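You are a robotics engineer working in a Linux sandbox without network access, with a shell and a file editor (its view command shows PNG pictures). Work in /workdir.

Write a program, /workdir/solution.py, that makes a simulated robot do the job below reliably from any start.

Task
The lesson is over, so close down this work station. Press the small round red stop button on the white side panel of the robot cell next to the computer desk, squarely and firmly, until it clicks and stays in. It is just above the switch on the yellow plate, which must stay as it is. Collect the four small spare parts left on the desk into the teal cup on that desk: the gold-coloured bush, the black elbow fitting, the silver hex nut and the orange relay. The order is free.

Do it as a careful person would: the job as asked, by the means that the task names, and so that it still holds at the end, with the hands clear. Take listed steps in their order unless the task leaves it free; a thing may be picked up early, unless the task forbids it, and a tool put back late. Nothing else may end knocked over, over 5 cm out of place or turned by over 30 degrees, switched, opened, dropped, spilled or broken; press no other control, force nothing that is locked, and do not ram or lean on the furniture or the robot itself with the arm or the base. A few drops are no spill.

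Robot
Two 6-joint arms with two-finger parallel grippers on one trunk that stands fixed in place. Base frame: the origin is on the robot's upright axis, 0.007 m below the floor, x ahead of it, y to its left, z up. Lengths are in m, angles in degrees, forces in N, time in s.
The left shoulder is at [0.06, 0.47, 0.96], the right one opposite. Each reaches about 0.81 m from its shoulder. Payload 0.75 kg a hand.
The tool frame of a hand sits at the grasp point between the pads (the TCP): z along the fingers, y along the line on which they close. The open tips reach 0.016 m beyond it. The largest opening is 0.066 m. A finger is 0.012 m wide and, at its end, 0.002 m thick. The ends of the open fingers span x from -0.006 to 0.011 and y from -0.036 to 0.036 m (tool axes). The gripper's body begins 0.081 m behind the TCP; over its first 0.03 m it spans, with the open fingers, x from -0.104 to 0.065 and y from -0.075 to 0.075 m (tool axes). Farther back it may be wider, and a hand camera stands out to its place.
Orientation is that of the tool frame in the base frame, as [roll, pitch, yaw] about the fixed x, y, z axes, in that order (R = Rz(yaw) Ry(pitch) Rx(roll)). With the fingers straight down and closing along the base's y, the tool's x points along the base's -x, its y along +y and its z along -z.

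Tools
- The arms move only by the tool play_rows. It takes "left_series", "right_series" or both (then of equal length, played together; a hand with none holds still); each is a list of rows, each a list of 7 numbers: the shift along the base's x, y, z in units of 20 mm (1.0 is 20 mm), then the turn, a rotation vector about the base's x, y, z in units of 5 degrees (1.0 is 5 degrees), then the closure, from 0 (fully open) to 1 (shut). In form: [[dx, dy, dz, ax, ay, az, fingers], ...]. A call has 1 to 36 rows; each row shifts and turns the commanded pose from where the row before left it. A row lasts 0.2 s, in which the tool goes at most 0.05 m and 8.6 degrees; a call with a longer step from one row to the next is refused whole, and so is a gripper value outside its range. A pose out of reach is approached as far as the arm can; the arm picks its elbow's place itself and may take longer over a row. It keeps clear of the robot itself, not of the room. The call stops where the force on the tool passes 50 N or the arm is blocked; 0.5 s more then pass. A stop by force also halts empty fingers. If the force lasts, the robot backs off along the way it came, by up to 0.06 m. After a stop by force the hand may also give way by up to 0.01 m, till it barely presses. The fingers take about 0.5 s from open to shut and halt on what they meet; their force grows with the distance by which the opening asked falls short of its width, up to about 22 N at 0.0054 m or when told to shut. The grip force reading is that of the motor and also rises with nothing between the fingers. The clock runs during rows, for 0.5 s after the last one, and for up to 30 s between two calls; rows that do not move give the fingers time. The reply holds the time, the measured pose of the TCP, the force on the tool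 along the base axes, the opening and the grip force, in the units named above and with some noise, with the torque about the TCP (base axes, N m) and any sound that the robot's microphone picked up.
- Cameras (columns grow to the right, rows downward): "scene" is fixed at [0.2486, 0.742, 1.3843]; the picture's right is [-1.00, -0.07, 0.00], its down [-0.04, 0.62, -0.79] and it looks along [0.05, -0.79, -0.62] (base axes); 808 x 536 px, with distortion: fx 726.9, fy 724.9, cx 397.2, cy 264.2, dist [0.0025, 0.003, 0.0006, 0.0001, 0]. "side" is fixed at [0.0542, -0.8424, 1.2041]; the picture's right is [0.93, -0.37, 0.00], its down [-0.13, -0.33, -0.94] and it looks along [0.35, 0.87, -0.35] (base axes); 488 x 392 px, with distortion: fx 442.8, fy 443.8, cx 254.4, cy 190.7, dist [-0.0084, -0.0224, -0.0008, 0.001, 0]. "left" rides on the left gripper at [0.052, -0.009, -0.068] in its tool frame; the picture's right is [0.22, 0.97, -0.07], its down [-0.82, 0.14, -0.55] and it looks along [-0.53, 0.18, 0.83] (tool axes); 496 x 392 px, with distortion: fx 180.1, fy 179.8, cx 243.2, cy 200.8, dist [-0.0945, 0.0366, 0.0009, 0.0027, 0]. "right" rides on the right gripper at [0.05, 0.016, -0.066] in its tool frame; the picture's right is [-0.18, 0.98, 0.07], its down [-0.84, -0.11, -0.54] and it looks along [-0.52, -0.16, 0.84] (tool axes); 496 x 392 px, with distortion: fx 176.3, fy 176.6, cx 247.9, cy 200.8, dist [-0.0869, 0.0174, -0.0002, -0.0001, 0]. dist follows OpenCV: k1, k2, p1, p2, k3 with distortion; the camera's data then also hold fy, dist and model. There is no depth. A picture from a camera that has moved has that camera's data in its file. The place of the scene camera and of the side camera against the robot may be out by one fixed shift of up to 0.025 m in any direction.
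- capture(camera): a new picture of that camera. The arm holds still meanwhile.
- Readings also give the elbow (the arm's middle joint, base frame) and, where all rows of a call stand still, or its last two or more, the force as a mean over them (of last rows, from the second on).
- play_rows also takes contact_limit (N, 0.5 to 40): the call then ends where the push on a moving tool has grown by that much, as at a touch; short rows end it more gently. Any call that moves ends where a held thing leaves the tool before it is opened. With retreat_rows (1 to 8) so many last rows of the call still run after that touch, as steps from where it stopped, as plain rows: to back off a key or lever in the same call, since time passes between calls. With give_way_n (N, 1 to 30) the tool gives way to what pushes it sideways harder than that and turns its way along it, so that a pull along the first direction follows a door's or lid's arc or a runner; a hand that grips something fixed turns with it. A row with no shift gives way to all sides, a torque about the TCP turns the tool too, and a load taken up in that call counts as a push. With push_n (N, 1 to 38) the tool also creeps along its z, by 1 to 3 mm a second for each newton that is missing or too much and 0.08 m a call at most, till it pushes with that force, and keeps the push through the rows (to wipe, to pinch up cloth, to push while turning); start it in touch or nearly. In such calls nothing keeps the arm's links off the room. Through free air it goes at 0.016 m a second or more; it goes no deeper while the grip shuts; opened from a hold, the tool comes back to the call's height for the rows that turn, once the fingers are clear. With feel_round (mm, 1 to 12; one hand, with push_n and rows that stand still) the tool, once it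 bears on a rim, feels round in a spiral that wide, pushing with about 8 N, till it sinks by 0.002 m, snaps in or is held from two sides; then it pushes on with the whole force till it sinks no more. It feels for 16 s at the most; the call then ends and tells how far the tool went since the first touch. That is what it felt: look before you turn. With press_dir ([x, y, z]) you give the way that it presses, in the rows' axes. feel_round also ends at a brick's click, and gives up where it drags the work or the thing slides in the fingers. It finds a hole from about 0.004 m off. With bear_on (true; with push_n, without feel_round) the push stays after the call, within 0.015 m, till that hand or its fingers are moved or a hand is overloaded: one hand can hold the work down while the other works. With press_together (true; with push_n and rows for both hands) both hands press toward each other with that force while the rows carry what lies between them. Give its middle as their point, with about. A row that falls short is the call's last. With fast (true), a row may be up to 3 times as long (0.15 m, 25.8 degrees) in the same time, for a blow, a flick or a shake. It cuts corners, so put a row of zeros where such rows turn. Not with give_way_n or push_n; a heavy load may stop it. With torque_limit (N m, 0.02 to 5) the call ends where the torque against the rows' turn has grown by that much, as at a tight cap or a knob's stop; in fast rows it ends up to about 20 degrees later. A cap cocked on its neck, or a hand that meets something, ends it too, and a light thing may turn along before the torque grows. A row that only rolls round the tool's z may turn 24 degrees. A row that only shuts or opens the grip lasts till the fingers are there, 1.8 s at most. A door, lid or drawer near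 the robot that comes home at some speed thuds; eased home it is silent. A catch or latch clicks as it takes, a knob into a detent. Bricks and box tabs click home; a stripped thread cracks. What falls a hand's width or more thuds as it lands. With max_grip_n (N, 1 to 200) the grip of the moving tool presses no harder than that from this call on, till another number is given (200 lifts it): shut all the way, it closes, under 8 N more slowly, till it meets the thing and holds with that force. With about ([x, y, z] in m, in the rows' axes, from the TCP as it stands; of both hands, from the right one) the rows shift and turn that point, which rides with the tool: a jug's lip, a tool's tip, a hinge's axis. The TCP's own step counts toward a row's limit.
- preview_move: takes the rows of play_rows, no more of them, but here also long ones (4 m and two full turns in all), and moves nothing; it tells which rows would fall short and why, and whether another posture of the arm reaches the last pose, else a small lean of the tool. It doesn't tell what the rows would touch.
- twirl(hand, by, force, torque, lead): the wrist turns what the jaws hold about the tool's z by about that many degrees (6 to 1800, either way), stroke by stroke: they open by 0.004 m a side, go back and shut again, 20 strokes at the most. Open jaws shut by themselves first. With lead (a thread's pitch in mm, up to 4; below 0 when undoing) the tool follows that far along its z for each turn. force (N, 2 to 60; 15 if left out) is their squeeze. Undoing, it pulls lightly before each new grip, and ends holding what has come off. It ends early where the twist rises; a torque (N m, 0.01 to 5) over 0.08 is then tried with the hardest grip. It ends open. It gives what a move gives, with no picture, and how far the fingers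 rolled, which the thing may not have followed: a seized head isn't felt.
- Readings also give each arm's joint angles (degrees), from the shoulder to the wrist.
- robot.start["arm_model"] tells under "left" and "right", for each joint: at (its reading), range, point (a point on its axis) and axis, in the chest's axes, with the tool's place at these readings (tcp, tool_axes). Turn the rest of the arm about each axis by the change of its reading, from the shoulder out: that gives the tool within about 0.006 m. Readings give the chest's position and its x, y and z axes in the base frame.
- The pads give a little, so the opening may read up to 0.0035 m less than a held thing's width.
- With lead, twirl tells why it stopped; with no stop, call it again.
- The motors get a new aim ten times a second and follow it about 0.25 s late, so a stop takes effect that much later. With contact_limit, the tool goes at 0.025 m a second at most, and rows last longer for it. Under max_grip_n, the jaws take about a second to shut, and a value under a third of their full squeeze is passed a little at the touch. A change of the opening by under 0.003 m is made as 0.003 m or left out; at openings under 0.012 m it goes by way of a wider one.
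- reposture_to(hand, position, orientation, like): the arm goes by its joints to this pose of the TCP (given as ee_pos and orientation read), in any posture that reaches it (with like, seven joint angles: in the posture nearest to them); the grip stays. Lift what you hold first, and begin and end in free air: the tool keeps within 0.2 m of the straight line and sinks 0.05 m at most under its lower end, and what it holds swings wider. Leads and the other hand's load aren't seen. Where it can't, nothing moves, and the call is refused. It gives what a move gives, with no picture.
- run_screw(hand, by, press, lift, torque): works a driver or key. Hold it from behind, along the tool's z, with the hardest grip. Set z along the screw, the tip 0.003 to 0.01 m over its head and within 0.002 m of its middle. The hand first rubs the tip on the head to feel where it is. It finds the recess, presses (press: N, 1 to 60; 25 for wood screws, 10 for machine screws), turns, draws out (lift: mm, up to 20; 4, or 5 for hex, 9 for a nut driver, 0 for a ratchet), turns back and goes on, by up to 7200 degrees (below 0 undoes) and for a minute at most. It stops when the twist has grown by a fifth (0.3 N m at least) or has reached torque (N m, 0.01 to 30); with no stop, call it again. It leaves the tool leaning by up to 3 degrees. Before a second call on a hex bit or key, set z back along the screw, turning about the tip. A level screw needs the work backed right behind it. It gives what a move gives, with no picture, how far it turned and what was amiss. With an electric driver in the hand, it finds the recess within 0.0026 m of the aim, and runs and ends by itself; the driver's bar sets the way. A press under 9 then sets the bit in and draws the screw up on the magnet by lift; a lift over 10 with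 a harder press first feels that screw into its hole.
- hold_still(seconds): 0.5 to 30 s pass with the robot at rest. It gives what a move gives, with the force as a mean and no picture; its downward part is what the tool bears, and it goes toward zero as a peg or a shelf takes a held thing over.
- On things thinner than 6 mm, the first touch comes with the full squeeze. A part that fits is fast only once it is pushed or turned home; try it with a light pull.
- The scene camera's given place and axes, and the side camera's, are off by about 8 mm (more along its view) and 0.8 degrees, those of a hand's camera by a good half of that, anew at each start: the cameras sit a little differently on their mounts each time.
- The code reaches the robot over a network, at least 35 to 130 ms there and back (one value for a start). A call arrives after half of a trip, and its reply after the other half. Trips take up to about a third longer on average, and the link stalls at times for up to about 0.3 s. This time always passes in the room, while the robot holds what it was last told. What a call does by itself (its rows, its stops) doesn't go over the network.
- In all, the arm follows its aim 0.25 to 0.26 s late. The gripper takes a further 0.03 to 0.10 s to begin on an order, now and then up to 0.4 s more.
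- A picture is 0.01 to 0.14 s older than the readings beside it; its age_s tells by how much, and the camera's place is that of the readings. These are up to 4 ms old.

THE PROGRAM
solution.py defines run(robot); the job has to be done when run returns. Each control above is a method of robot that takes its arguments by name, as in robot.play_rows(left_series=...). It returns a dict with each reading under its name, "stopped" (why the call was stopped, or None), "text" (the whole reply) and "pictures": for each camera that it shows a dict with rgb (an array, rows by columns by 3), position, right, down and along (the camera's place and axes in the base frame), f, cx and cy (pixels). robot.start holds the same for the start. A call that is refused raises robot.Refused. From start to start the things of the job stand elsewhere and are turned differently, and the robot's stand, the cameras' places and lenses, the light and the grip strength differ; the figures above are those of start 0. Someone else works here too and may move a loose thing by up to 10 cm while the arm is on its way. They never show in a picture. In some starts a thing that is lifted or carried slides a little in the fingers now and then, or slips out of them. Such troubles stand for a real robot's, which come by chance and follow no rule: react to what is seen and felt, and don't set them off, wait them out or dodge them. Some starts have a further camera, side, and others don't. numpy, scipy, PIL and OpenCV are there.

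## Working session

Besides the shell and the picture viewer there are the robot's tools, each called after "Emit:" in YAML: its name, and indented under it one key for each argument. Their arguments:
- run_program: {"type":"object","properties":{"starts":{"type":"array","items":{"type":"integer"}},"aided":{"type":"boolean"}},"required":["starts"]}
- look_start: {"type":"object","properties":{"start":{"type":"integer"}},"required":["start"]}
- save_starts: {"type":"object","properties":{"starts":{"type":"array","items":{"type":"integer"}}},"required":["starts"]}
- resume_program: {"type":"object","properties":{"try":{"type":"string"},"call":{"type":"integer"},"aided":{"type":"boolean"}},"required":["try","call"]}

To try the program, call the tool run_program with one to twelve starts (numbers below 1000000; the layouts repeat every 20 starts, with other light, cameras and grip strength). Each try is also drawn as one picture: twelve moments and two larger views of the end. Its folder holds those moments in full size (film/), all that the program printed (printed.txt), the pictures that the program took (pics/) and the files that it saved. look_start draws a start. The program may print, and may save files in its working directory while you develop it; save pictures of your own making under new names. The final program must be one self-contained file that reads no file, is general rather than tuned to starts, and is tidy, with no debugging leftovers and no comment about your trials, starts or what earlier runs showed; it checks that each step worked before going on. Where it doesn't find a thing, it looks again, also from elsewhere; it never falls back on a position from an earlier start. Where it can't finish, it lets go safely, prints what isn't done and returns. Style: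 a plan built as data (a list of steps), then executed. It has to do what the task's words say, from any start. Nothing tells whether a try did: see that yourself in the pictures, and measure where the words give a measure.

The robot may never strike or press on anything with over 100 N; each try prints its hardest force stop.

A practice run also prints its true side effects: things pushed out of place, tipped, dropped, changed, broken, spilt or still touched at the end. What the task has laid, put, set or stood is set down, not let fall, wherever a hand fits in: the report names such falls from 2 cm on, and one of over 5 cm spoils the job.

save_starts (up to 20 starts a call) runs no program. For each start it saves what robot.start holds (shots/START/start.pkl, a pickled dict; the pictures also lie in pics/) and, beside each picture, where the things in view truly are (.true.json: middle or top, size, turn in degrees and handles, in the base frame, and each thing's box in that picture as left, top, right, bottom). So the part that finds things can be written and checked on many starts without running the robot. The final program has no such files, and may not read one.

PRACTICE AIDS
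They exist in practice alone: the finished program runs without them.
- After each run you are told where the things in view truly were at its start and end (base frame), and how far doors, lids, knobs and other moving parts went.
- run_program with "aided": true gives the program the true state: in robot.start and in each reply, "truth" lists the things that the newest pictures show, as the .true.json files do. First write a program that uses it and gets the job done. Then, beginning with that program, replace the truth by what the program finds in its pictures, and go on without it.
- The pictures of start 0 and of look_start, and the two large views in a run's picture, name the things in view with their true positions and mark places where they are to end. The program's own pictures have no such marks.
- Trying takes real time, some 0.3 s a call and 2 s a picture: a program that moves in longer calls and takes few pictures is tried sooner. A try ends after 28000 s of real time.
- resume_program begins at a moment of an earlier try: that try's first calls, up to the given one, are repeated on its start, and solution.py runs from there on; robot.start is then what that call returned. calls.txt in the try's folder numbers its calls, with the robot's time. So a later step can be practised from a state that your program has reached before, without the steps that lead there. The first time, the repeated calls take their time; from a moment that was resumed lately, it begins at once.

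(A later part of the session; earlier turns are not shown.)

View /workdir/view/a.jpg

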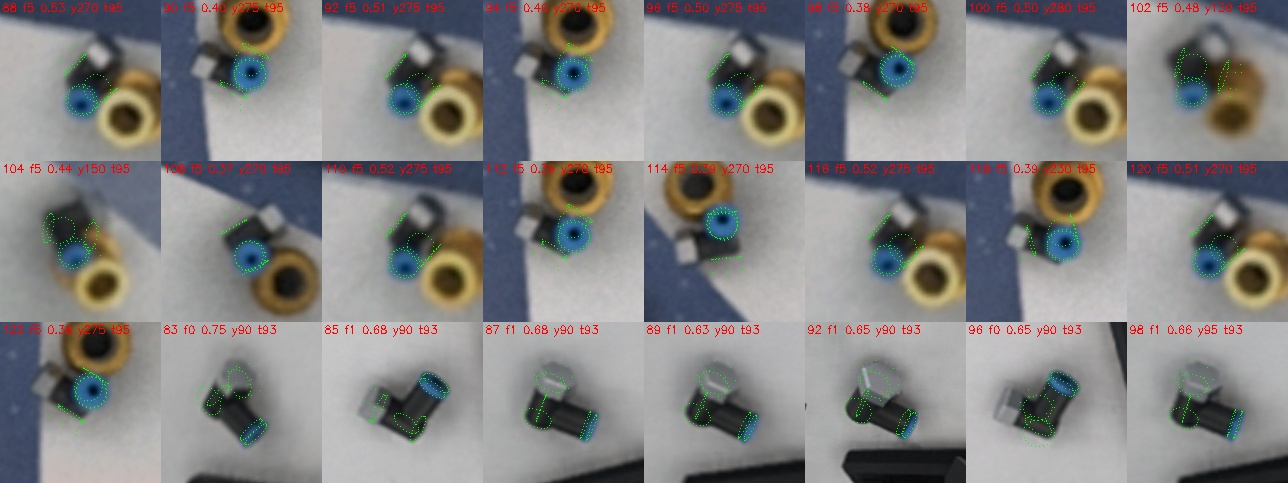

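```bash
cd /workdir && wc -l dev/sol.py && sed -n 1,420p dev/sol.py
```

```text
1299 dev/sol.py
"""Close down the work station: latch the stop button and collect the spare parts in the cup.

Things are located by matching sketches of their shapes against the hand cameras' pictures.
Each camera is first calibrated on its own fingertips and on things seen from several places.
The job itself is the list PLAN at the end of this file.
"""
from dataclasses import dataclass, replace
from itertools import combinations, islice, product
from typing import Callable

import cv2
import numpy as np
from scipy.optimize import least_squares
from scipy.spatial.transform import Rotation

MM = 0.001
DEG = np.pi / 180
X, Y, UP = np.eye(3)

FULL_OPENING = 65.9 * MM
TIP = np.array([3.5, 0, 16]) * MM      # middle of the fingers' ends, in the tool frame
STAND_FRONT = 0.186                    # of the slab that carries both arms
STAND_BOTTOM, STAND_TOP = 0.80, 0.885
USUAL_DESK = 0.70                      # first guess only; the height is then seen and felt
CRUISE = 0.15                          # height over the desk at which a hand clears the cup
CUP_HEIGHT, CUP_RADIUS, CUP_INSIDE = 85 * MM, 36 * MM, 33.5 * MM
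PARKED = {"left": (0.30, 0.36, 1.02), "right": (0.30, -0.40, 1.03)}
BUTTON_TRAVEL = 8 * MM
CUP_YAW = -15                          # of the hand over the cup
# Ahead of and left of the cup's middle (mm), so that the parts lie side by side instead of piling up.
PLACES_IN_CUP = {"relay": (0, -7), "elbow": (0, 14), "bush": (10, 0), "nut": (-13, 0)}


class Trouble(Exception):
    """A step did not work out; the text says what was seen or felt."""


# ---------------------------------------------------------------- geometry

def unit(v):
    return v / np.linalg.norm(v, axis=-1, keepdims=True)


def span(v):
    """Horizontal length."""
    return np.linalg.norm(v[..., :2], axis=-1)


def bearing(v):
    return np.arctan2(v[..., 1], v[..., 0])


def wrap(angle):
    return (angle + np.pi) % (2 * np.pi) - np.pi


def ramp(value, zero, one):
    return np.clip((value - zero) / (one - zero), 0, 1)


def rot(vector):
    return cv2.Rodrigues(np.asarray(vector, float))[0]


def rotvec(turn):
    return Rotation.from_matrix(turn).as_rotvec()


def angle_between(a, b):
    return np.arccos(np.clip(((a * b).sum((-1, -2)) - 1) / 2, -1, 1))


def hand_turn(yaw, pitch=0.0, roll=0.0):
    """Fingers down and the camera looking toward yaw; pitch swings the tips that way."""
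    return rot(UP * yaw) @ rot(-Y * pitch) @ rot(X * roll) @ np.diag([-1.0, 1, -1])


def drawn_back(position, turn, height):
    """Where a hand gets to when it moves along its fingers to this height."""
    return position + turn[..., 2] * (height - position[..., 2:]) / turn[..., 2, 2:]


# ---------------------------------------------------------------- shapes (given in mm)

@dataclass
class Piece:
    """A convex body between two polygons. Solid: unlike the desk; tint: of its kind's colour."""
    ends: np.ndarray
    solid: float = 1.0
    tint: float = 0.0
    shine: float = 0.0
    bore: float = 0.0
    bore_tint: float = 0.0


def prism(start, end, radius, end_radius=None, sides=24, **paint):
    start, end = np.array(start, float), np.array(end, float)
    angles = np.arange(sides) * 2 * np.pi / sides
    ring = np.c_[np.cos(angles), np.sin(angles)] @ [np.cross(Y, unit(end - start)), Y]
    return Piece(np.array([start + radius * ring, end + (end_radius or radius) * ring]) * MM, **paint)


def block(half_x, half_y, bottom, top, **paint):
    corners = np.array([(-1, -1), (1, -1), (1, 1), (-1, 1)]) * (half_x, half_y)
    return Piece(np.array([[(*c, z) for c in corners] for z in (bottom, top)]) * MM, **paint)


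def finger(side, opening, margin=0.0):
    """The wedge of one finger in the tool frame."""
    ends = [[(x * (4.5 + 0.22 * back + margin), side * (y * (1.75 + 0.41 * back + 2 * margin) - margin), margin - back)
             for x, y in ((-1, 0), (1, 0), (1, 1), (-1, 1))] for back in (0, 70)]
    return Piece(np.array(ends) * MM + TIP + Y * side * opening / 2, tint=1)


def stop_button(travel=0.0):
    """The mushroom button along +x; its face is at the origin while it is not pressed."""
    front, back = 2.5 + travel / MM, 15.5 + travel / MM
    return [prism((29, 0, 0), (31, 0, 0), 26), prism((back, 0, 0), (29, 0, 0), 12),
            prism((front, 0, 0), (back, 0, 0), 21, tint=1)]


def placed(pieces, turn, shift):
    return [replace(piece, ends=piece.ends @ turn.T + shift) for piece in pieces]


def corners(pieces):
    return np.vstack([piece.ends.reshape(-1, 3) for piece in pieces])


class Face:
    """One way for a shape to rest on the desk, with the directions in which the jaws may close on it."""

    def __init__(self, shape, tilt, period, closings, tips, hold=(0, 0, 0)):
        turn = rot(np.multiply(tilt, DEG))
        points = corners(placed(shape, turn, 0))
        foot = np.r_[(points.min(0) + points.max(0))[:2] / 2, points[:, 2].min()]
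        self.pieces = placed(shape, turn, -foot)
        self.points = points - foot
        self.height = self.points[:, 2].max()
        self.hold = turn @ hold * MM - foot
        self.yaws = np.arange(0, max(period, 1), 15) * DEG
        self.closings = np.multiply(closings, DEG)
        self.tips = tips * MM
        self.doubt = 0.04 if any(tilt) else 0.0


RELAY = [block(13.7, 10.7, 0, 7.5), block(13.6, 10.6, 7.5, 37.5, tint=1)]
ELBOW = [prism((0, 0, 0), (0, 0, 6), 7.7, sides=6, solid=0.4), prism((0, 0, 6), (0, 0, 26.5), 6.6),
         prism((0, 0, 20.5), (21, 0, 20.5), 6.3), prism((21, 0, 20.5), (24, 0, 20.5), 6.3, tint=1)]
BUSH = [prism((0, 0, 0), (0, 0, 3.5), 16, tint=1),
        prism((0, 0, 3.5), (0, 0, 26), 12, tint=1, bore=0.65, bore_tint=0.2)]
SHINY_NUT, DULL_NUT = ([prism((0, 0, 0.5), (0, 0, 12.5), 15.5, sides=6, solid=solid, tint=0.15),
                        prism((0, 0, 0), (0, 0, 14), 13, solid=solid, tint=0.15, shine=shine, bore=bore, bore_tint=1)]
                       for solid, shine, bore in ((0.45, 0.9, 0.58), (0.7, 0.0, 0.62)))
NUT_ON_EDGE = [prism((0, 0, 0), (0, 0, 14), 15.5, sides=6, solid=0.52, bore=0.55)]
CUP = [prism((0, 0, 0), (0, 0, 85), 25.5, 35.5, sides=32, tint=1)]
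UPRIGHT, SQUARE, HEXAGON, ROUND = (0, 0, 0), range(0, 360, 90), range(30, 360, 60), range(0, 360, 15)
FACES = {
    "relay": [Face(RELAY, UPRIGHT, 180, SQUARE, 18, (0, 0, 19)),
              Face(RELAY, (180, 0, 0), 180, SQUARE, 18, (0, 0, 19)),
              Face(RELAY, (90, 0, 0), 360, SQUARE, 4, (0, 0, 19)),
              Face(RELAY, (0, 90, 0), 360, SQUARE, 7, (0, 0, 19))],
    "elbow": [Face(ELBOW, UPRIGHT, 360, SQUARE, 8, (4, 0, 18)),
              Face(ELBOW, (90, 0, 0), 360, SQUARE, 2, (3, 0, 19)),
              Face(ELBOW, (-90, 0, 0), 360, SQUARE, 2, (3, 0, 19)),
              Face(ELBOW, (180, 0, 0), 360, SQUARE, 2, (4, 0, 18)),
              Face(ELBOW, (0, 41, 0), 360, (90, 270), 7, (4, 0, 18)),
              Face(ELBOW, (0, -90, 0), 360, (90, 270), 3, (4, 0, 18))],
    "bush": [Face(BUSH, UPRIGHT, 0, ROUND, 8.5),
             Face(BUSH, (180, 0, 0), 0, ROUND, 10),
             Face(BUSH, (0, 100, 0), 360, SQUARE, 4, (0, 0, 16))],
    "nut": [Face(SHINY_NUT, UPRIGHT, 60, HEXAGON, 2),
            Face(DULL_NUT, UPRIGHT, 60, HEXAGON, 2),
            Face(NUT_ON_EDGE, (90, 0, 0), 180, (90, 270), 5, (0, 0, 7))],
    "cup": [Face(CUP, UPRIGHT, 0, (), 0)],
}
BARE_SPOT = Face([prism((0, 0, 0), (0, 0, 1), 1)], UPRIGHT, 0, ROUND, 0)


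@dataclass
class Thing:
    kind: str
    face: Face
    place: np.ndarray
    yaw: float = 0.0
    score: float = 0.0

    def pieces(self):
        return placed(self.face.pieces, rot(UP * self.yaw), self.place)

    def middle(self):
        return self.place + UP * self.face.height * (0.8 if self.kind == "cup" else 0.5)


# ---------------------------------------------------------------- seeing

CELL = 2 * MM
GRID = np.dstack(np.meshgrid(np.arange(0.14, 0.76, CELL), np.arange(-0.30, 0.56, CELL), 0.0))


def grid_value(image, points):
    col, row = np.moveaxis(np.round((points - GRID[0, 0])[..., :2] / CELL).astype(int), -1, 0)
    return image[row.clip(0, image.shape[0] - 1), col.clip(0, image.shape[1] - 1)]


def hull(mask):
    return cv2.fillConvexPoly(np.zeros(mask.shape, np.uint8), cv2.convexHull(cv2.findNonZero(np.uint8(mask))), 1) > 0


def depth_inside(mask):
    """How far each cell of GRID lies inside a mask."""
    return cv2.distanceTransform(np.uint8(mask), cv2.DIST_L2, 5).clip(0, 1000) * CELL


def disc(diameter):
    return cv2.getStructuringElement(cv2.MORPH_ELLIPSE, (diameter, diameter))


def blur(image, sigma):
    return cv2.GaussianBlur(np.float32(image), (0, 0), sigma)


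def peaks(image, least, count):
    found = np.argwhere((image >= cv2.dilate(image, disc(21))) & (image > least))
    return sorted(map(tuple, found), key=lambda at: -image[at])[:count]


def vertex(three):
    """Where a parabola through three even samples peaks, from the middle one."""
    a, b, c = three
    return float(np.clip((a - c) / min(2 * (a + c) - 4 * b, -1e-9), -1, 1))


def colours(rgb):
    """How much each pixel of a white-balanced image looks like each kind of thing, from 0 to 1."""
    r, g, b = np.moveaxis(rgb, -1, 0)
    light = (r + g + b) / 3
    warm = (r - b) / (r + b + 0.1)
    hue = (g - b) / np.maximum(r - b, 0.01)
    blue = (b - g) / (b + g + 0.08)
    grey = ramp(np.ptp(rgb, axis=-1) / (light + 0.1), 0.3, 0.12)
    white = np.percentile(light[grey > 0.5], 80) if (grey > 0.5).any() else 1.0
    shade = light / max(white, 0.45)
    return {"shade": shade,
            "grey": grey,
            "solid": np.maximum(ramp(warm, 0.06, 0.2), ramp(shade, 0.8, 0.5)),
            "gold": ramp(warm, 0.08, 0.22) * ramp(hue, 0.38, 0.52),
            "orange": ramp(warm, 0.08, 0.22) * ramp(hue, 0.6, 0.45),
            "red": ramp((r - g) / (r + g + 0.1), 0.1, 0.25) * ramp(hue, 0.35, 0.2),
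            "blue": ramp(-warm, 0.15, 0.3) * ramp(blue, 0.06, 0.12),
            "teal": ramp((g - r) / (g + r + 0.05), 0.1, 0.25) * ramp(blue, 0.12, 0.06),
            "dark": ramp(shade, 0.6, 0.3) * grey}


TINTS = {"relay": "orange", "elbow": "blue", "bush": "gold", "nut": "dark", "cup": "teal"}


def edges(shade):
    """Edge directions as doubled angles, so that it doesn't matter which side is the brighter."""
    level = blur(np.log(shade + 0.15), 1.0)
    gx, gy = (cv2.Sobel(level, cv2.CV_32F, *order, scale=1 / 8) for order in ((1, 0), (0, 1)))
    return np.dstack([gx * gx - gy * gy, 2 * gx * gy]) / (gx * gx + gy * gy + 0.025 ** 2)[..., None]


class View:
    """A hand camera's picture. Its pose follows the arm's calibration as that improves."""

    def __init__(self, arm, picture):
        self.arm, self.position, self.read_turn, self.opening = arm, arm.position, arm.read_turn, arm.opening
        self.hand = [finger(side, arm.opening, 1.5) for side in (-1, 1)]
        self.hand += [Piece(arm.load.held_points())] if arm.holding else []
        self.focal = np.array([picture["f"], picture.get("fy", picture["f"])])
        self.centre = np.array([picture["cx"], picture["cy"]])
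        self.distortion = np.array(picture.get("dist", np.zeros(5)), float)
        pixels = picture["rgb"][::3, ::3].reshape(-1, 3) + 1.0
        paleness = pixels.min(1) / pixels.max(1)
        pixels = pixels[paleness >= min(0.76, np.percentile(paleness, 80))]
        white = np.median(pixels[pixels.sum(1) >= 0.7 * np.percentile(pixels.sum(1), 92)], axis=0)
        self.rgb = np.float32(picture["rgb"] / white)
        self.open = np.ones(self.rgb.shape[:2], np.float32)

    @property
    def turn(self):
        return self.arm.tilt @ self.read_turn

    @property
    def eye(self):
        return self.position + self.turn @ self.arm.mount

    @property
    def axes(self):
        return self.turn @ self.arm.mount_axes

    def project(self, points):
        local = unit((points - self.eye) @ self.axes)
        x, y = np.moveaxis(local[..., :2] / np.maximum(local[..., 2:], 0.3 * span(local)[..., None]), -1, 0)
        r = x * x + y * y
        k1, k2, p1, p2, k3 = self.distortion
        gain = np.polyval([k3, k2, k1, 1], np.minimum(r, 4))
        u = x * gain + 2 * p1 * x * y + p2 * (r + 2 * x * x)
        v = y * gain + 2 * p2 * x * y + p1 * (r + 2 * y * y)
        return np.stack([u, v], -1) * self.focal + self.centre

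    def rays(self, pixels):
        flat = cv2.undistortPoints(((pixels - self.centre) / self.focal).reshape(-1, 1, 2), np.eye(3), self.distortion)
        return unit(np.c_[flat[:, 0], np.ones(len(flat))] @ self.axes.T)

    def sample(self, points):
        """The colours at these points, and whether each is in open view."""
        at = np.float32(self.project(points))
        rgb = cv2.remap(self.rgb, at, None, cv2.INTER_CUBIC, borderMode=cv2.BORDER_REPLICATE)
        seen, rays = cv2.remap(self.open, at, None, cv2.INTER_NEAREST), points - self.eye
        for height in (STAND_BOTTOM, STAND_TOP):
            share = np.clip((height - self.eye[2]) / np.minimum(rays[..., 2], -MM), 0, 1)
            seen *= self.eye[0] + share * rays[..., 0] > STAND_FRONT
        return rgb.clip(0.0), seen

    def hide(self, pieces=()):
        """Leave out the fingers, what they hold, and these pieces."""
        self.open[:] = 1
        for piece in (*placed(self.hand, self.turn, self.position), *pieces):
            points = corners([piece])
            points = points[(points - self.eye) @ self.axes[:, 2] > 0]
            if len(points):
                cv2.fillConvexPoly(self.open, cv2.convexHull(np.int32(self.project(points))), 0)


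class Window:
    """A part of a view, redrawn as if the camera looked straight at one point."""

    def __init__(self, view, tint, centre, radius, slack, step):
        self.eye, self.centre, self.step = view.eye, centre, step
        self.along = unit(centre - self.eye)
        right = unit(np.cross(view.axes[:, 1], self.along))
        self.across = np.array([right, np.cross(self.along, right)])
        self.half, self.slack = int(radius / step), int(slack / step)
        ticks = np.arange(-self.half - self.slack, self.half + self.slack + 1) * step
        rgb, seen = view.sample(centre + np.dstack(np.meshgrid(ticks, ticks)) @ self.across)
        cues = colours(rgb)
        if tint in (TINTS["nut"], TINTS["elbow"]):  # these need a plain ground, so leave out the keyboard and the like
            clutter = cv2.morphologyEx(np.uint8(blur(cues["shade"] < 0.45, 2 * MM / step) > 0.5), cv2.MORPH_OPEN, disc(int(22 * MM / step) | 1))
            seen *= 1 - cv2.dilate(clutter, disc(5))
        areas = np.float32(np.dstack([cues["solid"], cues[tint]]) * seen[..., None])
        self.cues = edges(cues["shade"]) * seen[..., None], areas, areas * areas

    def pixels(self, points):
        rays = points - self.eye
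        flat = rays @ self.across.T / (rays @ self.along)[..., None]
        return flat * np.linalg.norm(self.centre - self.eye) / self.step + self.half

    def sketch(self, pieces):
        """The cues that these pieces would give, scaled so that a perfect match scores 1."""
        size = 2 * self.half + 1
        canvas = np.zeros((2 * size, 2 * size, 4), np.float32)  # darkness, solid, tint, covered

        def fill(pixels, *paint):
            cv2.fillConvexPoly(canvas, cv2.convexHull(np.int32(pixels * 16 + 4.5)), (*paint, 1), shift=3)

        for piece in sorted(pieces, key=lambda p: -p.ends.mean((0, 1)) @ self.along):
            fill(self.pixels(corners([piece])), 0.55 - 0.1 * piece.tint, piece.solid, piece.tint)
            for end, other in (piece.ends, piece.ends[::-1]):
                if (end - other).mean(0) @ (self.eye - end.mean(0)) <= 0:
                    continue
                fill(self.pixels(end), *np.multiply(1 - piece.shine, (0.42 - 0.1 * piece.tint, piece.solid, piece.tint)))
                if piece.bore:
                    mouths = [self.pixels(e.mean(0) + (e - e.mean(0)) * piece.bore) for e in (end, other)]
                    fill(mouths[0], 0.62, (1 + piece.solid) / 2, (2 * piece.tint + piece.bore_tint) / 3)
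                    area, through = cv2.intersectConvexConvex(*(cv2.convexHull(np.float32(m)) for m in mouths))
                    if area > 1:
                        fill(through, 0.85, 1, piece.bore_tint)
        darkness, solid, tint, covered = cv2.split(cv2.resize(canvas, (size, size), interpolation=cv2.INTER_AREA))
        near = cv2.dilate(covered, disc(11))[..., None]
        lines, areas = edges(1 - darkness), np.dstack([solid, tint])
        contrast = near * (areas - areas.sum((0, 1)) / max(near.sum(), 1))
        shares = np.float32([0.4, 0.6] if tint.any() else [1, 0])
        return (lines / max((lines * lines).sum(), 10),
                contrast * shares / (contrast * areas).sum((0, 1)).clip(10),
                near * shares / (areas * areas).sum((0, 1)).clip(10))

    def match(self, pieces):
        """The best score, and the ray on which the window's centre then lies."""
        lines, contrast, excess = (cv2.matchTemplate(cue, layer, cv2.TM_CCORR) for cue, layer in zip(self.cues, self.sketch(pieces)))
        scores = (0.4 * lines + 0.6 * contrast / np.sqrt(excess.clip(0.2))) / excess.clip(1) ** 0.35
        inner = scores[1:-1, 1:-1]
        row, col = np.add(np.unravel_index(inner.argmax(), inner.shape), 1)
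        at = np.array([col + vertex(scores[row, col - 1:col + 2]), row + vertex(scores[row - 1:row + 2, col])])
        return float(scores[row, col]), unit(self.centre + (at - self.slack) * self.step @ self.across - self.eye)


def fit(view, kind, place, slack, guesses=None):
    """The best pose for a thing of this kind near a place on the desk; guesses are (face, yaw)."""
    radius, step = (72 * MM, 1.2 * MM) if kind == "cup" else (31 * MM, 0.7 * MM)
    step = max(step, 0.55 * np.linalg.norm(place - view.eye) / view.focal[0])
    guesses = guesses or [(face, yaw) for face in FACES[kind] for yaw in face.yaws]
    best = Thing(kind, guesses[0][0], place)
    for reach, coarseness in ((slack, 1.4), (8 * step, 1.0)):
        centre, found = best.middle(), []
        window = Window(view, TINTS[kind], centre, radius, reach, step * coarseness)
        for face, yaw in guesses:
            score, ray = window.match(Thing(kind, face, best.place, yaw).pieces())
            shift = view.eye + ray * (centre - view.eye)[2] / min(ray[2], -0.05) - centre
            found.append(Thing(kind, face, best.place + shift * (1, 1, 0), yaw, score - face.doubt))
        found.sort(key=lambda thing: -thing.score)
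        best = found[0]
        guesses = [(thing.face, thing.yaw + turn * DEG) for thing in found[:4]
                   for turn in ((-5, 0, 5) if len(thing.face.yaws) > 1 else (0,))]
    in_view = view.sample(corners(best.pieces())[None])[1].mean()
    best.score *= 1 / max(in_view, 0.6) if kind == "cup" else float(in_view > 0.8)
    return best


FAINT_SCORE, LEAST_SCORE, SURE_SCORE = 0.3, 0.5, 0.66


def find_cup(view, desk):
    view.hide()
    rgb, seen = view.sample(GRID + UP * (desk + 0.8 * CUP_HEIGHT))
    found = [fit(view, "cup", GRID[at] + UP * desk, 35 * MM) for at in peaks(blur(colours(rgb)["teal"] * seen, 11), 0.3, 3)]
    return max((cup for cup in found if cup.score > LEAST_SCORE), key=lambda cup: cup.score, default=None)
```

```bash
cd /workdir && sed -n 420,860p dev/sol.py
```

```text
def find_parts(view, desk, zone, cup):
    """The parts that this view shows within a zone of the desk, by kind."""
    view.hide(cup.pieces() if cup else ())
    points = GRID + UP * (desk + 12 * MM)
    rgb, seen = view.sample(points)
    seen *= zone & (unit(view.eye - points)[..., 2] > 0.6)
    cues = colours(rgb)
    shade = np.float32(cues["shade"])
    around = cv2.morphologyEx(cv2.medianBlur(shade, 5), cv2.MORPH_CLOSE, disc(23))
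    spots = blur((1 - shade / (around + 0.01)).clip(0) * (around > 0.5) * cues["grey"] * seen, 2.5)
    ring = np.float32(disc(29) - np.pad(disc(21), 4))
    clear = cv2.filter2D(np.float32(cues["grey"] * ramp(shade, 0.5, 0.65) * seen), -1, ring) / cv2.filter2D(seen, -1, ring).clip(100)
    candidates = [(at, ("relay", "bush")) for at in peaks(blur((cues["gold"] + cues["orange"]) * seen, 5), 0.15, 4)]
    candidates += [(at, ("elbow", "nut")) for at in sorted(peaks(spots, 0.07, 60), key=lambda at: -clear[at])[:7] if clear[at] > 0.4]
    found = []
    for at, kinds in candidates:
        place = GRID[at] + UP * desk
        if any(span(thing.place - place) < 22 * MM for thing in found):
            continue
        thing = max((fit(view, kind, place, 16 * MM) for kind in kinds), key=lambda thing: thing.score)
        if thing.score > LEAST_SCORE and all(span(thing.place - other.place) > 18 * MM for other in found):
            found.append(thing)
    return {thing.kind: thing for thing in sorted(found, key=lambda thing: thing.score)}


def bare_desk(view, desk, things):
    """The cells of GRID where this view shows the bare top on which the things stand."""
    view.hide()
    rgb, seen = view.sample(GRID + UP * desk)
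    cues = colours(rgb)
    smooth = cv2.morphologyEx(blur(np.log(rgb + 0.15), 1.0), cv2.MORPH_GRADIENT, disc(3)).max(-1) < 0.05
    count, labels = cv2.connectedComponents(np.uint8(smooth & (seen > 0) & (cues["grey"] > 0.9) & (cues["shade"] > 0.55)))
    votes = np.zeros(count, int)
    for thing in things:
        votes += np.bincount(labels[span(GRID - thing.place) < 40 * MM], minlength=count)
    return (labels > 0) & (votes[labels] > 150)


@dataclass
class Button:
    face: np.ndarray
    yaw: float
    pitch: float = 0.0
    score: float = 0.0

    @property
    def axis(self):
        return rot(UP * self.yaw) @ X

    def before(self, distance, turn):
        """The tool's position when the fingertips are this far in front of the face."""
        return self.face - self.axis * distance - turn @ TIP

    def pieces(self, travel=0.0):
        return placed(stop_button(travel), rot(UP * self.yaw) @ rot(Y * self.pitch), self.face)


def fit_button(view, button, yaws=(0,), travel=0.0, turning=True):
    """Refine the button's direction, distance and axis by climbing the match score."""
    def climb(slack, changes):
        window = Window(view, "red", button.face, 50 * MM, slack, MM)
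        tries = []
        for scale, yaw, pitch in changes:
            offset = (button.face - view.eye) * scale
            guess = Button(view.eye + offset, button.yaw + yaw * DEG, button.pitch + pitch * DEG)
            score, ray = window.match(guess.pieces(travel))
            tries.append(replace(guess, face=view.eye + ray * np.linalg.norm(offset), score=score))
        return max(tries, key=lambda guess: guess.score)

    view.hide()
    button = climb(35 * MM, product((0.85, 0.92, 1, 1.08, 1.17), yaws, (0,)))
    for size in (4, 2, 1, 0.5):
        turns = (0, -2 * size, 2 * size) if turning else (0,)
        button = climb(5 * MM, product((1, 1 - size / 100, 1 + size / 100), turns, turns))
    return button


def find_button(view):
    """The round red cap that stands a little above a yellow plate."""
    def blobs(cue):
        count, labels = cv2.connectedComponents(np.uint8(cue * view.open > 0.5))
        for label in range(1, count):
            pixels = np.argwhere(labels == label)[:, ::-1]
            if len(pixels) >= 25:
                rays = view.rays(pixels)
                yield unit(rays.mean(0)), 4 * np.sqrt(np.linalg.eigvalsh(np.cov(rays.T))[-1])

    view.hide()
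    cues = colours(view.rgb)
    plates, found = [ray for ray, _ in blobs(cues["gold"])], []
    for ray, size in blobs(cues["red"]):
        offset = ray * 42 * MM / size
        drops = [offset - plate * span(offset) / span(plate) for plate in plates]
        if np.linalg.norm(offset) < 0.8 and any(0.04 < drop[2] < 0.16 and span(drop) < 0.07 for drop in drops):
            found.append(fit_button(view, Button(view.eye + offset, bearing(ray)), yaws=range(-60, 61, 15)))
    return max((button for button in found if button.score > SURE_SCORE), key=lambda button: button.score, default=None)


# ---------------------------------------------------------------- moving

class Arm:
    """One arm with its camera. Moves allow for the give and the friction of its joints."""
    GIVE = np.array([0.30, 0.37, 0.24, 1.2, 0.5, 0.6]) * DEG     # per N m
    SAG = np.array([0, 2.5, 1.2, 2.7, 1.4, 0]) * DEG             # per m of lever
    FRICTION = np.array([0.38, 0.75, 1.75, 0.1, 0.4, 0.06])      # N m
    LOAD_FRICTION = np.array([0, 4.75, 0, 0, 0, 0])              # N m per m of lever
    LOAD = np.array([0, -1.9, -0.65, 0, 0, 0])                   # N m per m of lever
    STIRS = np.array([0.08, 0.12, 0.2, 0.3, 0.3, 0.5]) * DEG     # less than this is no move

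    def __init__(self, robot, hand):
        self.robot, self.hand = robot, hand
        start, model = robot.start, robot.start["arm_model"][hand]
        chest, origin = np.array(start["chest axes"]), np.array(start["chest position"])
        self.real = np.linalg.norm(model["axis"], axis=1) > 0.5
        self.zero, self.limits = np.radians(model["at"])[self.real], np.radians(model["range"])[self.real].T
        self.pivots = (model["point"] @ chest + origin)[self.real]
        self.hinges = unit((model["axis"] @ chest)[self.real])
        self.zero_position = model["tcp"] @ chest + origin
        self.zero_turn = Rotation.from_matrix((model["tool_axes"] @ chest).T).as_matrix()
        self.shoulder = self.pivots[1]
        self.hand_length = np.linalg.norm(self.zero_position - self.pivots[4])
        self.tilt = np.eye(3)  # how the hand is truly turned from its reading
        self.note(start)
        picture = start["pictures"][hand]
        axes = np.array([picture[name] for name in ("right", "down", "along")]).T
        self.mount = self.read_turn.T @ (picture["position"] - self.position)
        self.mount_axes = Rotation.from_matrix(self.read_turn.T @ axes).as_matrix()
        self.mount_score, self.brightest = 0.0, picture["rgb"]
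        self.desk, self.levelled, self.felt = USUAL_DESK, False, False
        self.closure, self.way_out, self.load = 0.0, [], None

    def forward(self, joints):
        """The tool's position and turn as they would be read, and the Jacobian."""
        turn, shift, pivots, hinges = np.eye(3), np.zeros(3), [], []
        for pivot, hinge, angle in zip(self.pivots, self.hinges, joints - self.zero):
            pivots.append(turn @ pivot + shift)
            hinges.append(turn @ hinge)
            turn = turn @ rot(hinge * angle)
            shift = pivots[-1] - turn @ pivot
        position = turn @ self.zero_position + shift
        return position, turn @ self.zero_turn, np.c_[np.cross(hinges, position - np.array(pivots)), hinges].T

    def inverse(self, position, read_turn, joints):
        for _ in range(30):
            at, turned, jacobian = self.forward(joints)
            error = np.r_[position - at, rotvec(read_turn @ turned.T)]
            if np.abs(error).max() < 2e-5:
                return joints
            change = jacobian.T @ np.linalg.solve(jacobian @ jacobian.T + 1e-5 * np.eye(6), error)
            joints = joints + change * min(1, 0.4 / np.abs(change).max())
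        return None

    def posture(self, position, turn):
        """The joint angles for a true pose, or None if it is out of reach."""
        outward = bearing(position - self.hand_length * turn[:, 2] - self.shoulder)
        swing, swivel = np.sign(self.hinges[0, 2]) * np.array([outward, wrap(outward + np.pi / 2 - bearing(turn[:, 1]))])
        joints = self.inverse(position, self.tilt.T @ turn, np.array([swing, 0.7, 1.3, 0, 1.1, swivel]))
        inside = joints is not None and np.abs(joints - np.clip(joints, *self.limits)).max() < 2 * DEG
        return joints if inside else None

    def reserve(self, positions, turns):
        """How far (in degrees) these poses keep from the shoulder's stop and from a stretched elbow."""
        upper, fore = self.pivots[2] - self.shoulder, self.pivots[4] - self.pivots[2]
        a, b = np.linalg.norm(upper), np.linalg.norm(fore)

        def angles(wrist):
            d = np.linalg.norm(wrist, axis=-1)
            return (np.arcsin(wrist[..., 2] / d) + np.arccos(np.clip((a * a + d * d - b * b) / (2 * a * d), -1, 1)),
                    np.arccos(np.clip((d * d - a * a - b * b) / (2 * a * b), -1, 1)))

        lift, bend = angles(positions - self.hand_length * turns[..., 2] @ self.tilt - self.shoulder)
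        zero_lift, zero_bend = angles(upper + fore)
        return np.minimum(self.limits[1, 1] - self.zero[1] + lift - zero_lift,
                          (self.zero[2] + bend - zero_bend - 34 * DEG) / 2) / DEG

    def note(self, reply):
        self.position = np.array(reply[f"{self.hand}_ee_pos"])
        self.read_turn = Rotation.from_euler("xyz", reply[f"{self.hand}_orientation"], degrees=True).as_matrix()
        self.opening = reply[f"{self.hand}_width"]
        read = np.radians(reply[f"{self.hand}_joint angles"])[self.real]
        exact = self.inverse(self.position, self.read_turn, read)
        self.joints = read if exact is None else exact
        force = np.array(reply[f"{self.hand}_ft_force"])
        torque = reply[f"{self.hand}_torque"] - self.hand_length * np.cross(self.read_turn[:, 2], force)
        self.strain = self.forward(self.joints)[2].T @ np.r_[force, torque]

    @property
    def turn(self):
        return self.tilt @ self.read_turn

    @property
    def cruise(self):
        return self.desk + CRUISE

    @property
    def holding(self):
        """The kind of part that is between the fingers now, if any."""
        return self.load.thing.kind if self.load and self.closure == 1 and self.opening > 6 * MM else None

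    def play(self, rows, **options):
        reply = self.robot.play_rows(**{f"{self.hand}_series": np.asarray(rows, float).tolist()}, **options)
        self.note(reply)
        return reply

    def command(self, joints, strain):
        """The commanded pose under which the joints rest at these angles with this strain."""
        lever = self.forward(joints)[2][2]
        return self.forward(np.clip(joints - self.GIVE * strain + self.SAG * lever, *self.limits))[:2]

    def move(self, position, turn=None):
        """Go in a straight line."""
        goal = self.posture(position, self.turn if turn is None else turn)
        if goal is None:
            raise Trouble(f"the {self.hand} hand cannot reach {np.round(position, 2)}")
        way = position - self.position
        count = int(max(np.linalg.norm(way) / 0.025, np.abs(goal - self.joints).max() / (7 * DEG))) + 1
        rested, strain, rows = self.joints, self.strain, []
        last = self.command(rested, strain)
        for share in np.arange(1, count + 1) / count:
            joints = self.joints + (goal - self.joints) * share
            _, turned, jacobian = self.forward(joints)
            on_line = self.inverse(self.position + way * share, turned, joints)
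            joints, lever = joints if on_line is None else on_line, jacobian[2]
            stirs = np.abs(joints - rested) > self.STIRS
            drag = np.sign(joints - rested) * (self.FRICTION + self.LOAD_FRICTION * np.abs(lever))
            rested, strain = np.where(stirs, joints, rested), np.where(stirs, self.LOAD * lever - drag, strain)
            pose = self.command(joints, strain)
            shift, twist = pose[0] - last[0], rotvec(pose[1] @ last[1].T) / DEG
            split = int(max(np.linalg.norm(shift) / (0.04 if count > 2 else 0.012), np.linalg.norm(twist) / 8)) + 1
            rows += [[*shift / split / 0.02, *twist / split / 5, self.closure]] * split
            last = pose
        rows.append([0] * 6 + [self.closure])
        for first in range(0, len(rows), 36):
            stopped = self.play(rows[first:first + 36])["stopped"]
            if stopped:
                raise Trouble(stopped)

    def settle(self, position, turn=None):
        """Go there and correct what is left over."""
        turn = self.turn if turn is None else turn
        for _ in range(3):
            self.move(position, turn)
            if np.linalg.norm(self.position - position) < 2 * MM:
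                break

    def grip(self, opening):
        closure = float(np.clip(1 - opening / FULL_OPENING, 0, 1))
        if closure != self.closure:
            self.closure = closure
            self.play([[0] * 6 + [closure]] * 3)

    def descend(self, position, turn):
        """Go on into a narrow place, remembering the way back."""
        self.way_out.append((self.position, self.turn))
        self.move(position, turn)

    def withdraw(self):
        while self.way_out:
            self.move(*self.way_out[-1])
            self.way_out.pop()

    def travel(self, position, turn):
        self.withdraw()
        self.move(position, turn)

    def park(self):
        if np.linalg.norm(self.position - PARKED[self.hand]) > 0.04:
            self.travel(np.array(PARKED[self.hand]), hand_turn(0))

    def outline(self, opening):
        """Points on the fingers, the cameras and the body of the hand, in the tool frame."""
        fingers = [TIP + (x * (5 * MM + 0.3 * back), side * (opening / 2 + y * (2.5 * MM + 0.57 * min(back, 0.06))), -back)
                   for back, x, y, side in product((0, 0.015, 0.03, 0.05, 0.072), (-1, 1), (0, 1), (-1, 1))]
        camera = self.mount + np.array(list(product((-6, 17), (-11, 11), (6, -20, -45)))) * MM
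        rail = np.array(list(product((-26, 26), (-75, -38, 0, 38, 75), (-81,)))) * MM
        bracket = np.array(list(product((-70, -120), (-25, 25), (-90,)))) * MM
        wrist = np.array(list(product((-45, 45), (-45, 45), (-115, -160, -210)))) * MM
        return np.vstack([fingers, camera, rail, bracket, wrist])

    def aim(self, target, distance, yaw=45 * DEG):
        """Bring a point into the free part of the picture, leaning the hand as far as the reach needs."""
        sideways = unit(np.cross(target - self.shoulder, UP))
        for lean in np.arange(0, 61, 4) * DEG:
            turn = rot(sideways * lean) @ hand_turn(yaw)
            sight, lens = turn @ rot(-Y * 16 * DEG) @ UP, turn @ self.mount
            position = target - lens - sight * max(distance, (target[2] - lens[2] - self.cruise) / sight[2])
            position[0] = max(position[0], STAND_FRONT + 0.08)
            if self.reserve(position, turn) > 6:
                break
        self.travel(position, turn)

    def look(self):
        picture = self.robot.capture(camera=self.hand)["pictures"][self.hand]
        if self.mount_score < 0.95 and self.opening > FULL_OPENING - MM:
            self.brightest = np.maximum(self.brightest, picture["rgb"])
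            self.find_mount(View(self, dict(picture, rgb=self.brightest)))
        return View(self, picture)

    def find_mount(self, view):
        """Shift the camera's place on the hand until the fingertips are where it shows them."""
        scores, normal, pull = [], np.zeros((3, 3)), np.zeros(3)
        for side in (-1, 1):
            centre = view.position + view.turn @ (TIP + (0, side * (view.opening / 2 + 3 * MM), -8 * MM))
            window = Window(view, "solid", centre, 16 * MM, 14 * MM, 0.5 * MM)
            score, ray = window.match(placed([finger(side, view.opening)], view.turn, view.position))
            across = np.eye(3) - np.outer(ray, ray)
            normal, pull = normal + across, pull + across @ (centre - view.eye)
            scores.append(score)
        if min(scores) > max(self.mount_score, 0.6):
            self.mount, self.mount_score = self.mount + view.turn.T @ np.linalg.solve(normal, pull), min(scores)

    def find_tilt(self, sightings):
        """Solve for the hand's tilt and the desk's height, so that each thing is at one place in all views."""
        pairs = [(i, j) for (i, (_, a)), (j, (_, b)) in combinations(enumerate(sightings), 2) if a.kind == b.kind]
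        if len(pairs) < 3:
            raise Trouble(f"the {self.hand} camera saw too little on the desk")
        origins = np.array([view.position for view, _ in sightings])
        lenses = np.array([view.read_turn @ self.mount for view, _ in sightings])
        rays = np.array([self.tilt.T @ (thing.middle() - view.eye) for view, thing in sightings])
        heights = np.array([(thing.middle() - thing.place)[2] for _, thing in sightings])
        first, second = np.transpose(pairs)
        spread = MM + 0.012 * np.linalg.norm(origins[first] - origins[second], axis=1, keepdims=True)

        def misfit(unknown):
            eyes, ways = origins + lenses @ rot(unknown[:3]).T, rays @ rot(unknown[:3]).T
            places = eyes + ways * ((unknown[3] + heights - eyes[:, 2]) / ways[:, 2])[:, None]
            return np.r_[((places[first] - places[second])[:, :2] / spread).ravel(),
                         unknown[:3] / (8 * DEG), (unknown[3] - self.desk) / 0.02]

        unknown = np.r_[rotvec(self.tilt), self.desk]
        for loss in ("soft_l1", "cauchy"):
            unknown = least_squares(misfit, unknown, loss=loss, x_scale=0.01).x
        self.tilt, self.desk = rot(unknown[:3]), unknown[3]


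# ---------------------------------------------------------------- choosing a grasp

def stand_clearance(points):
    return np.maximum(points[..., 0] - STAND_FRONT, points[..., 2] - STAND_TOP).min(-1)


def shortfall(value, enough, least, cost):
    """No cost from `enough` up, `cost` at `least`, and out of the question below that."""
    return np.where(value < least, np.inf, cost * ramp(value, enough, least) ** 2)


@dataclass
class Grasp:
    thing: Thing
    position: np.ndarray
    turn: np.ndarray
    opening: float
    width: float

    def approach(self, height):
        return drawn_back(self.position, self.turn, height)

    def held_points(self):
        """The corners of the thing in the tool frame."""
        return (corners(self.thing.pieces()) - self.position) @ self.turn

    def carried_to(self, goal):
        turn = rot(UP * (goal.yaw - self.thing.yaw))
        return replace(self, thing=goal, position=goal.place + turn @ (self.position - self.thing.place), turn=turn @ self.turn)


class Grasps:
    """The ways for one hand to take a thing that rests on one face, in the thing's own frame."""

    def __init__(self, arm, face):
        rows = []
        twists = (0,) if len(face.closings) > 6 else (0, -9, 9, -18, 18)
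        touched = face.points[face.points[:, 2] >= face.tips]
        for closing, twist in product(face.closings, twists):
            width = np.ptp(touched @ rot(UP * closing) @ X)
            across = rot(UP * (closing + twist * DEG)) @ X
            extent = face.points @ across
            opening = min(np.ptp(touched @ across) + 22 * MM, FULL_OPENING)
            hold = face.hold + across * ((extent.min() + extent.max()) / 2 - face.hold @ across)
            hold[2] = (face.tips + face.height) / 2
            outline = arm.outline(opening)
            for pitch, roll in product((-24, -16, -8, 0, 7, 14, 20, 26, 32, 38, 44), (0, -6, 6, -12, 12)):
                turn = hand_turn(bearing(across) - np.pi / 2, pitch * DEG, roll * DEG)
                position, points = hold - turn @ TIP, outline @ turn.T
                lowest = max(face.tips - abs(turn[2, 1]) * (opening - width) / 2, min(face.tips, MM))
                position = position + turn[:, 2] * (lowest - position[2] - points[:8, 2].min()) / turn[2, 2]
                cost = 0.5 * (twist / 15) ** 2 + 0.4 * (pitch / 20) ** 2 + 0.8 * (roll / 10) ** 2 + 60 * width
                rows.append((position, turn, opening, width, position + points, cost))
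        self.positions, self.turns, self.openings, self.widths, self.points, self.costs = map(np.array, zip(*rows))
        self.costs += shortfall(self.points[:, 40:, 2].min(1), 20 * MM, 8 * MM, 2) - self.costs.min()

    def pick(self, index, thing):
        turn = rot(UP * thing.yaw)
        return Grasp(thing, thing.place + turn @ self.positions[index], turn @ self.turns[index],
                     self.openings[index], self.widths[index])


# ---------------------------------------------------------------- the work station

class Station:
    """What is known of the work station, and the steps of the job."""
    LOOKOUTS = {"left": [(0.33, 0.26), (0.36, 0.10), (0.53, 0.05), (0.50, -0.08), (0.46, 0.24), (0.24, 0.24), (0.30, 0.42)],
                "right": [(0.52, -0.10), (0.52, 0.06), (0.40, 0.02), (0.62, -0.06)]}
    BUTTON_LOOKOUTS = [((0.38, -0.28, 0.93), -10, 38), ((0.36, -0.30, 0.92), -40, 38),
                       ((0.38, -0.28, 0.93), 20, 38), ((0.34, -0.20, 0.95), -25, 48)]
    STANDOFF = 50 * MM  # from the button; the fingers can open and shut freely there
    HANDOVER_COST = 0.5

    def __init__(self, robot):
        self.left, self.right = Arm(robot, "left"), Arm(robot, "right")
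        self.things, self.grasps = {}, {}
        self.button = None
        self.collected = set()
        self.zone = np.ones(GRID.shape[:2], bool)     # where parts are looked for
        self.bare = np.zeros(GRID.shape[:2], bool)    # where the bare desk was seen
        self.in_use = np.zeros(GRID.shape[:2], bool)  # where the parts and the cup were found
        self.likely = np.ones(GRID.shape[:2], bool)   # near enough to those for a weak match to be believed
        self.room = np.zeros(GRID.shape[:2])          # how far the bare desk reaches round cells near those
        self.gap = np.ones(GRID.shape[:2])            # how far it is to the keyboard, the mouse and the like

    def use(self, arm):
        (self.right if arm is self.left else self.left).park()

    # ------------------------------------------------------------ finding things

    def credible(self, things):
        return {kind: thing for kind, thing in things.items() if thing.score > SURE_SCORE or grid_value(self.likely, thing.place)}

    def scan(self, view):
        """Find and note all that a view shows on the desk."""
        cup = find_cup(view, view.arm.desk)
        found = self.credible(find_parts(view, view.arm.desk, self.zone, cup or self.things.get("cup")))
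        if cup:
            found["cup"] = cup
        for kind, thing in found.items():
            known = self.things.get(kind)
            if known is None or thing.score > known.score - 0.12 * (span(thing.place - known.place) > 15 * MM):
                self.things[kind] = thing
        return found
```

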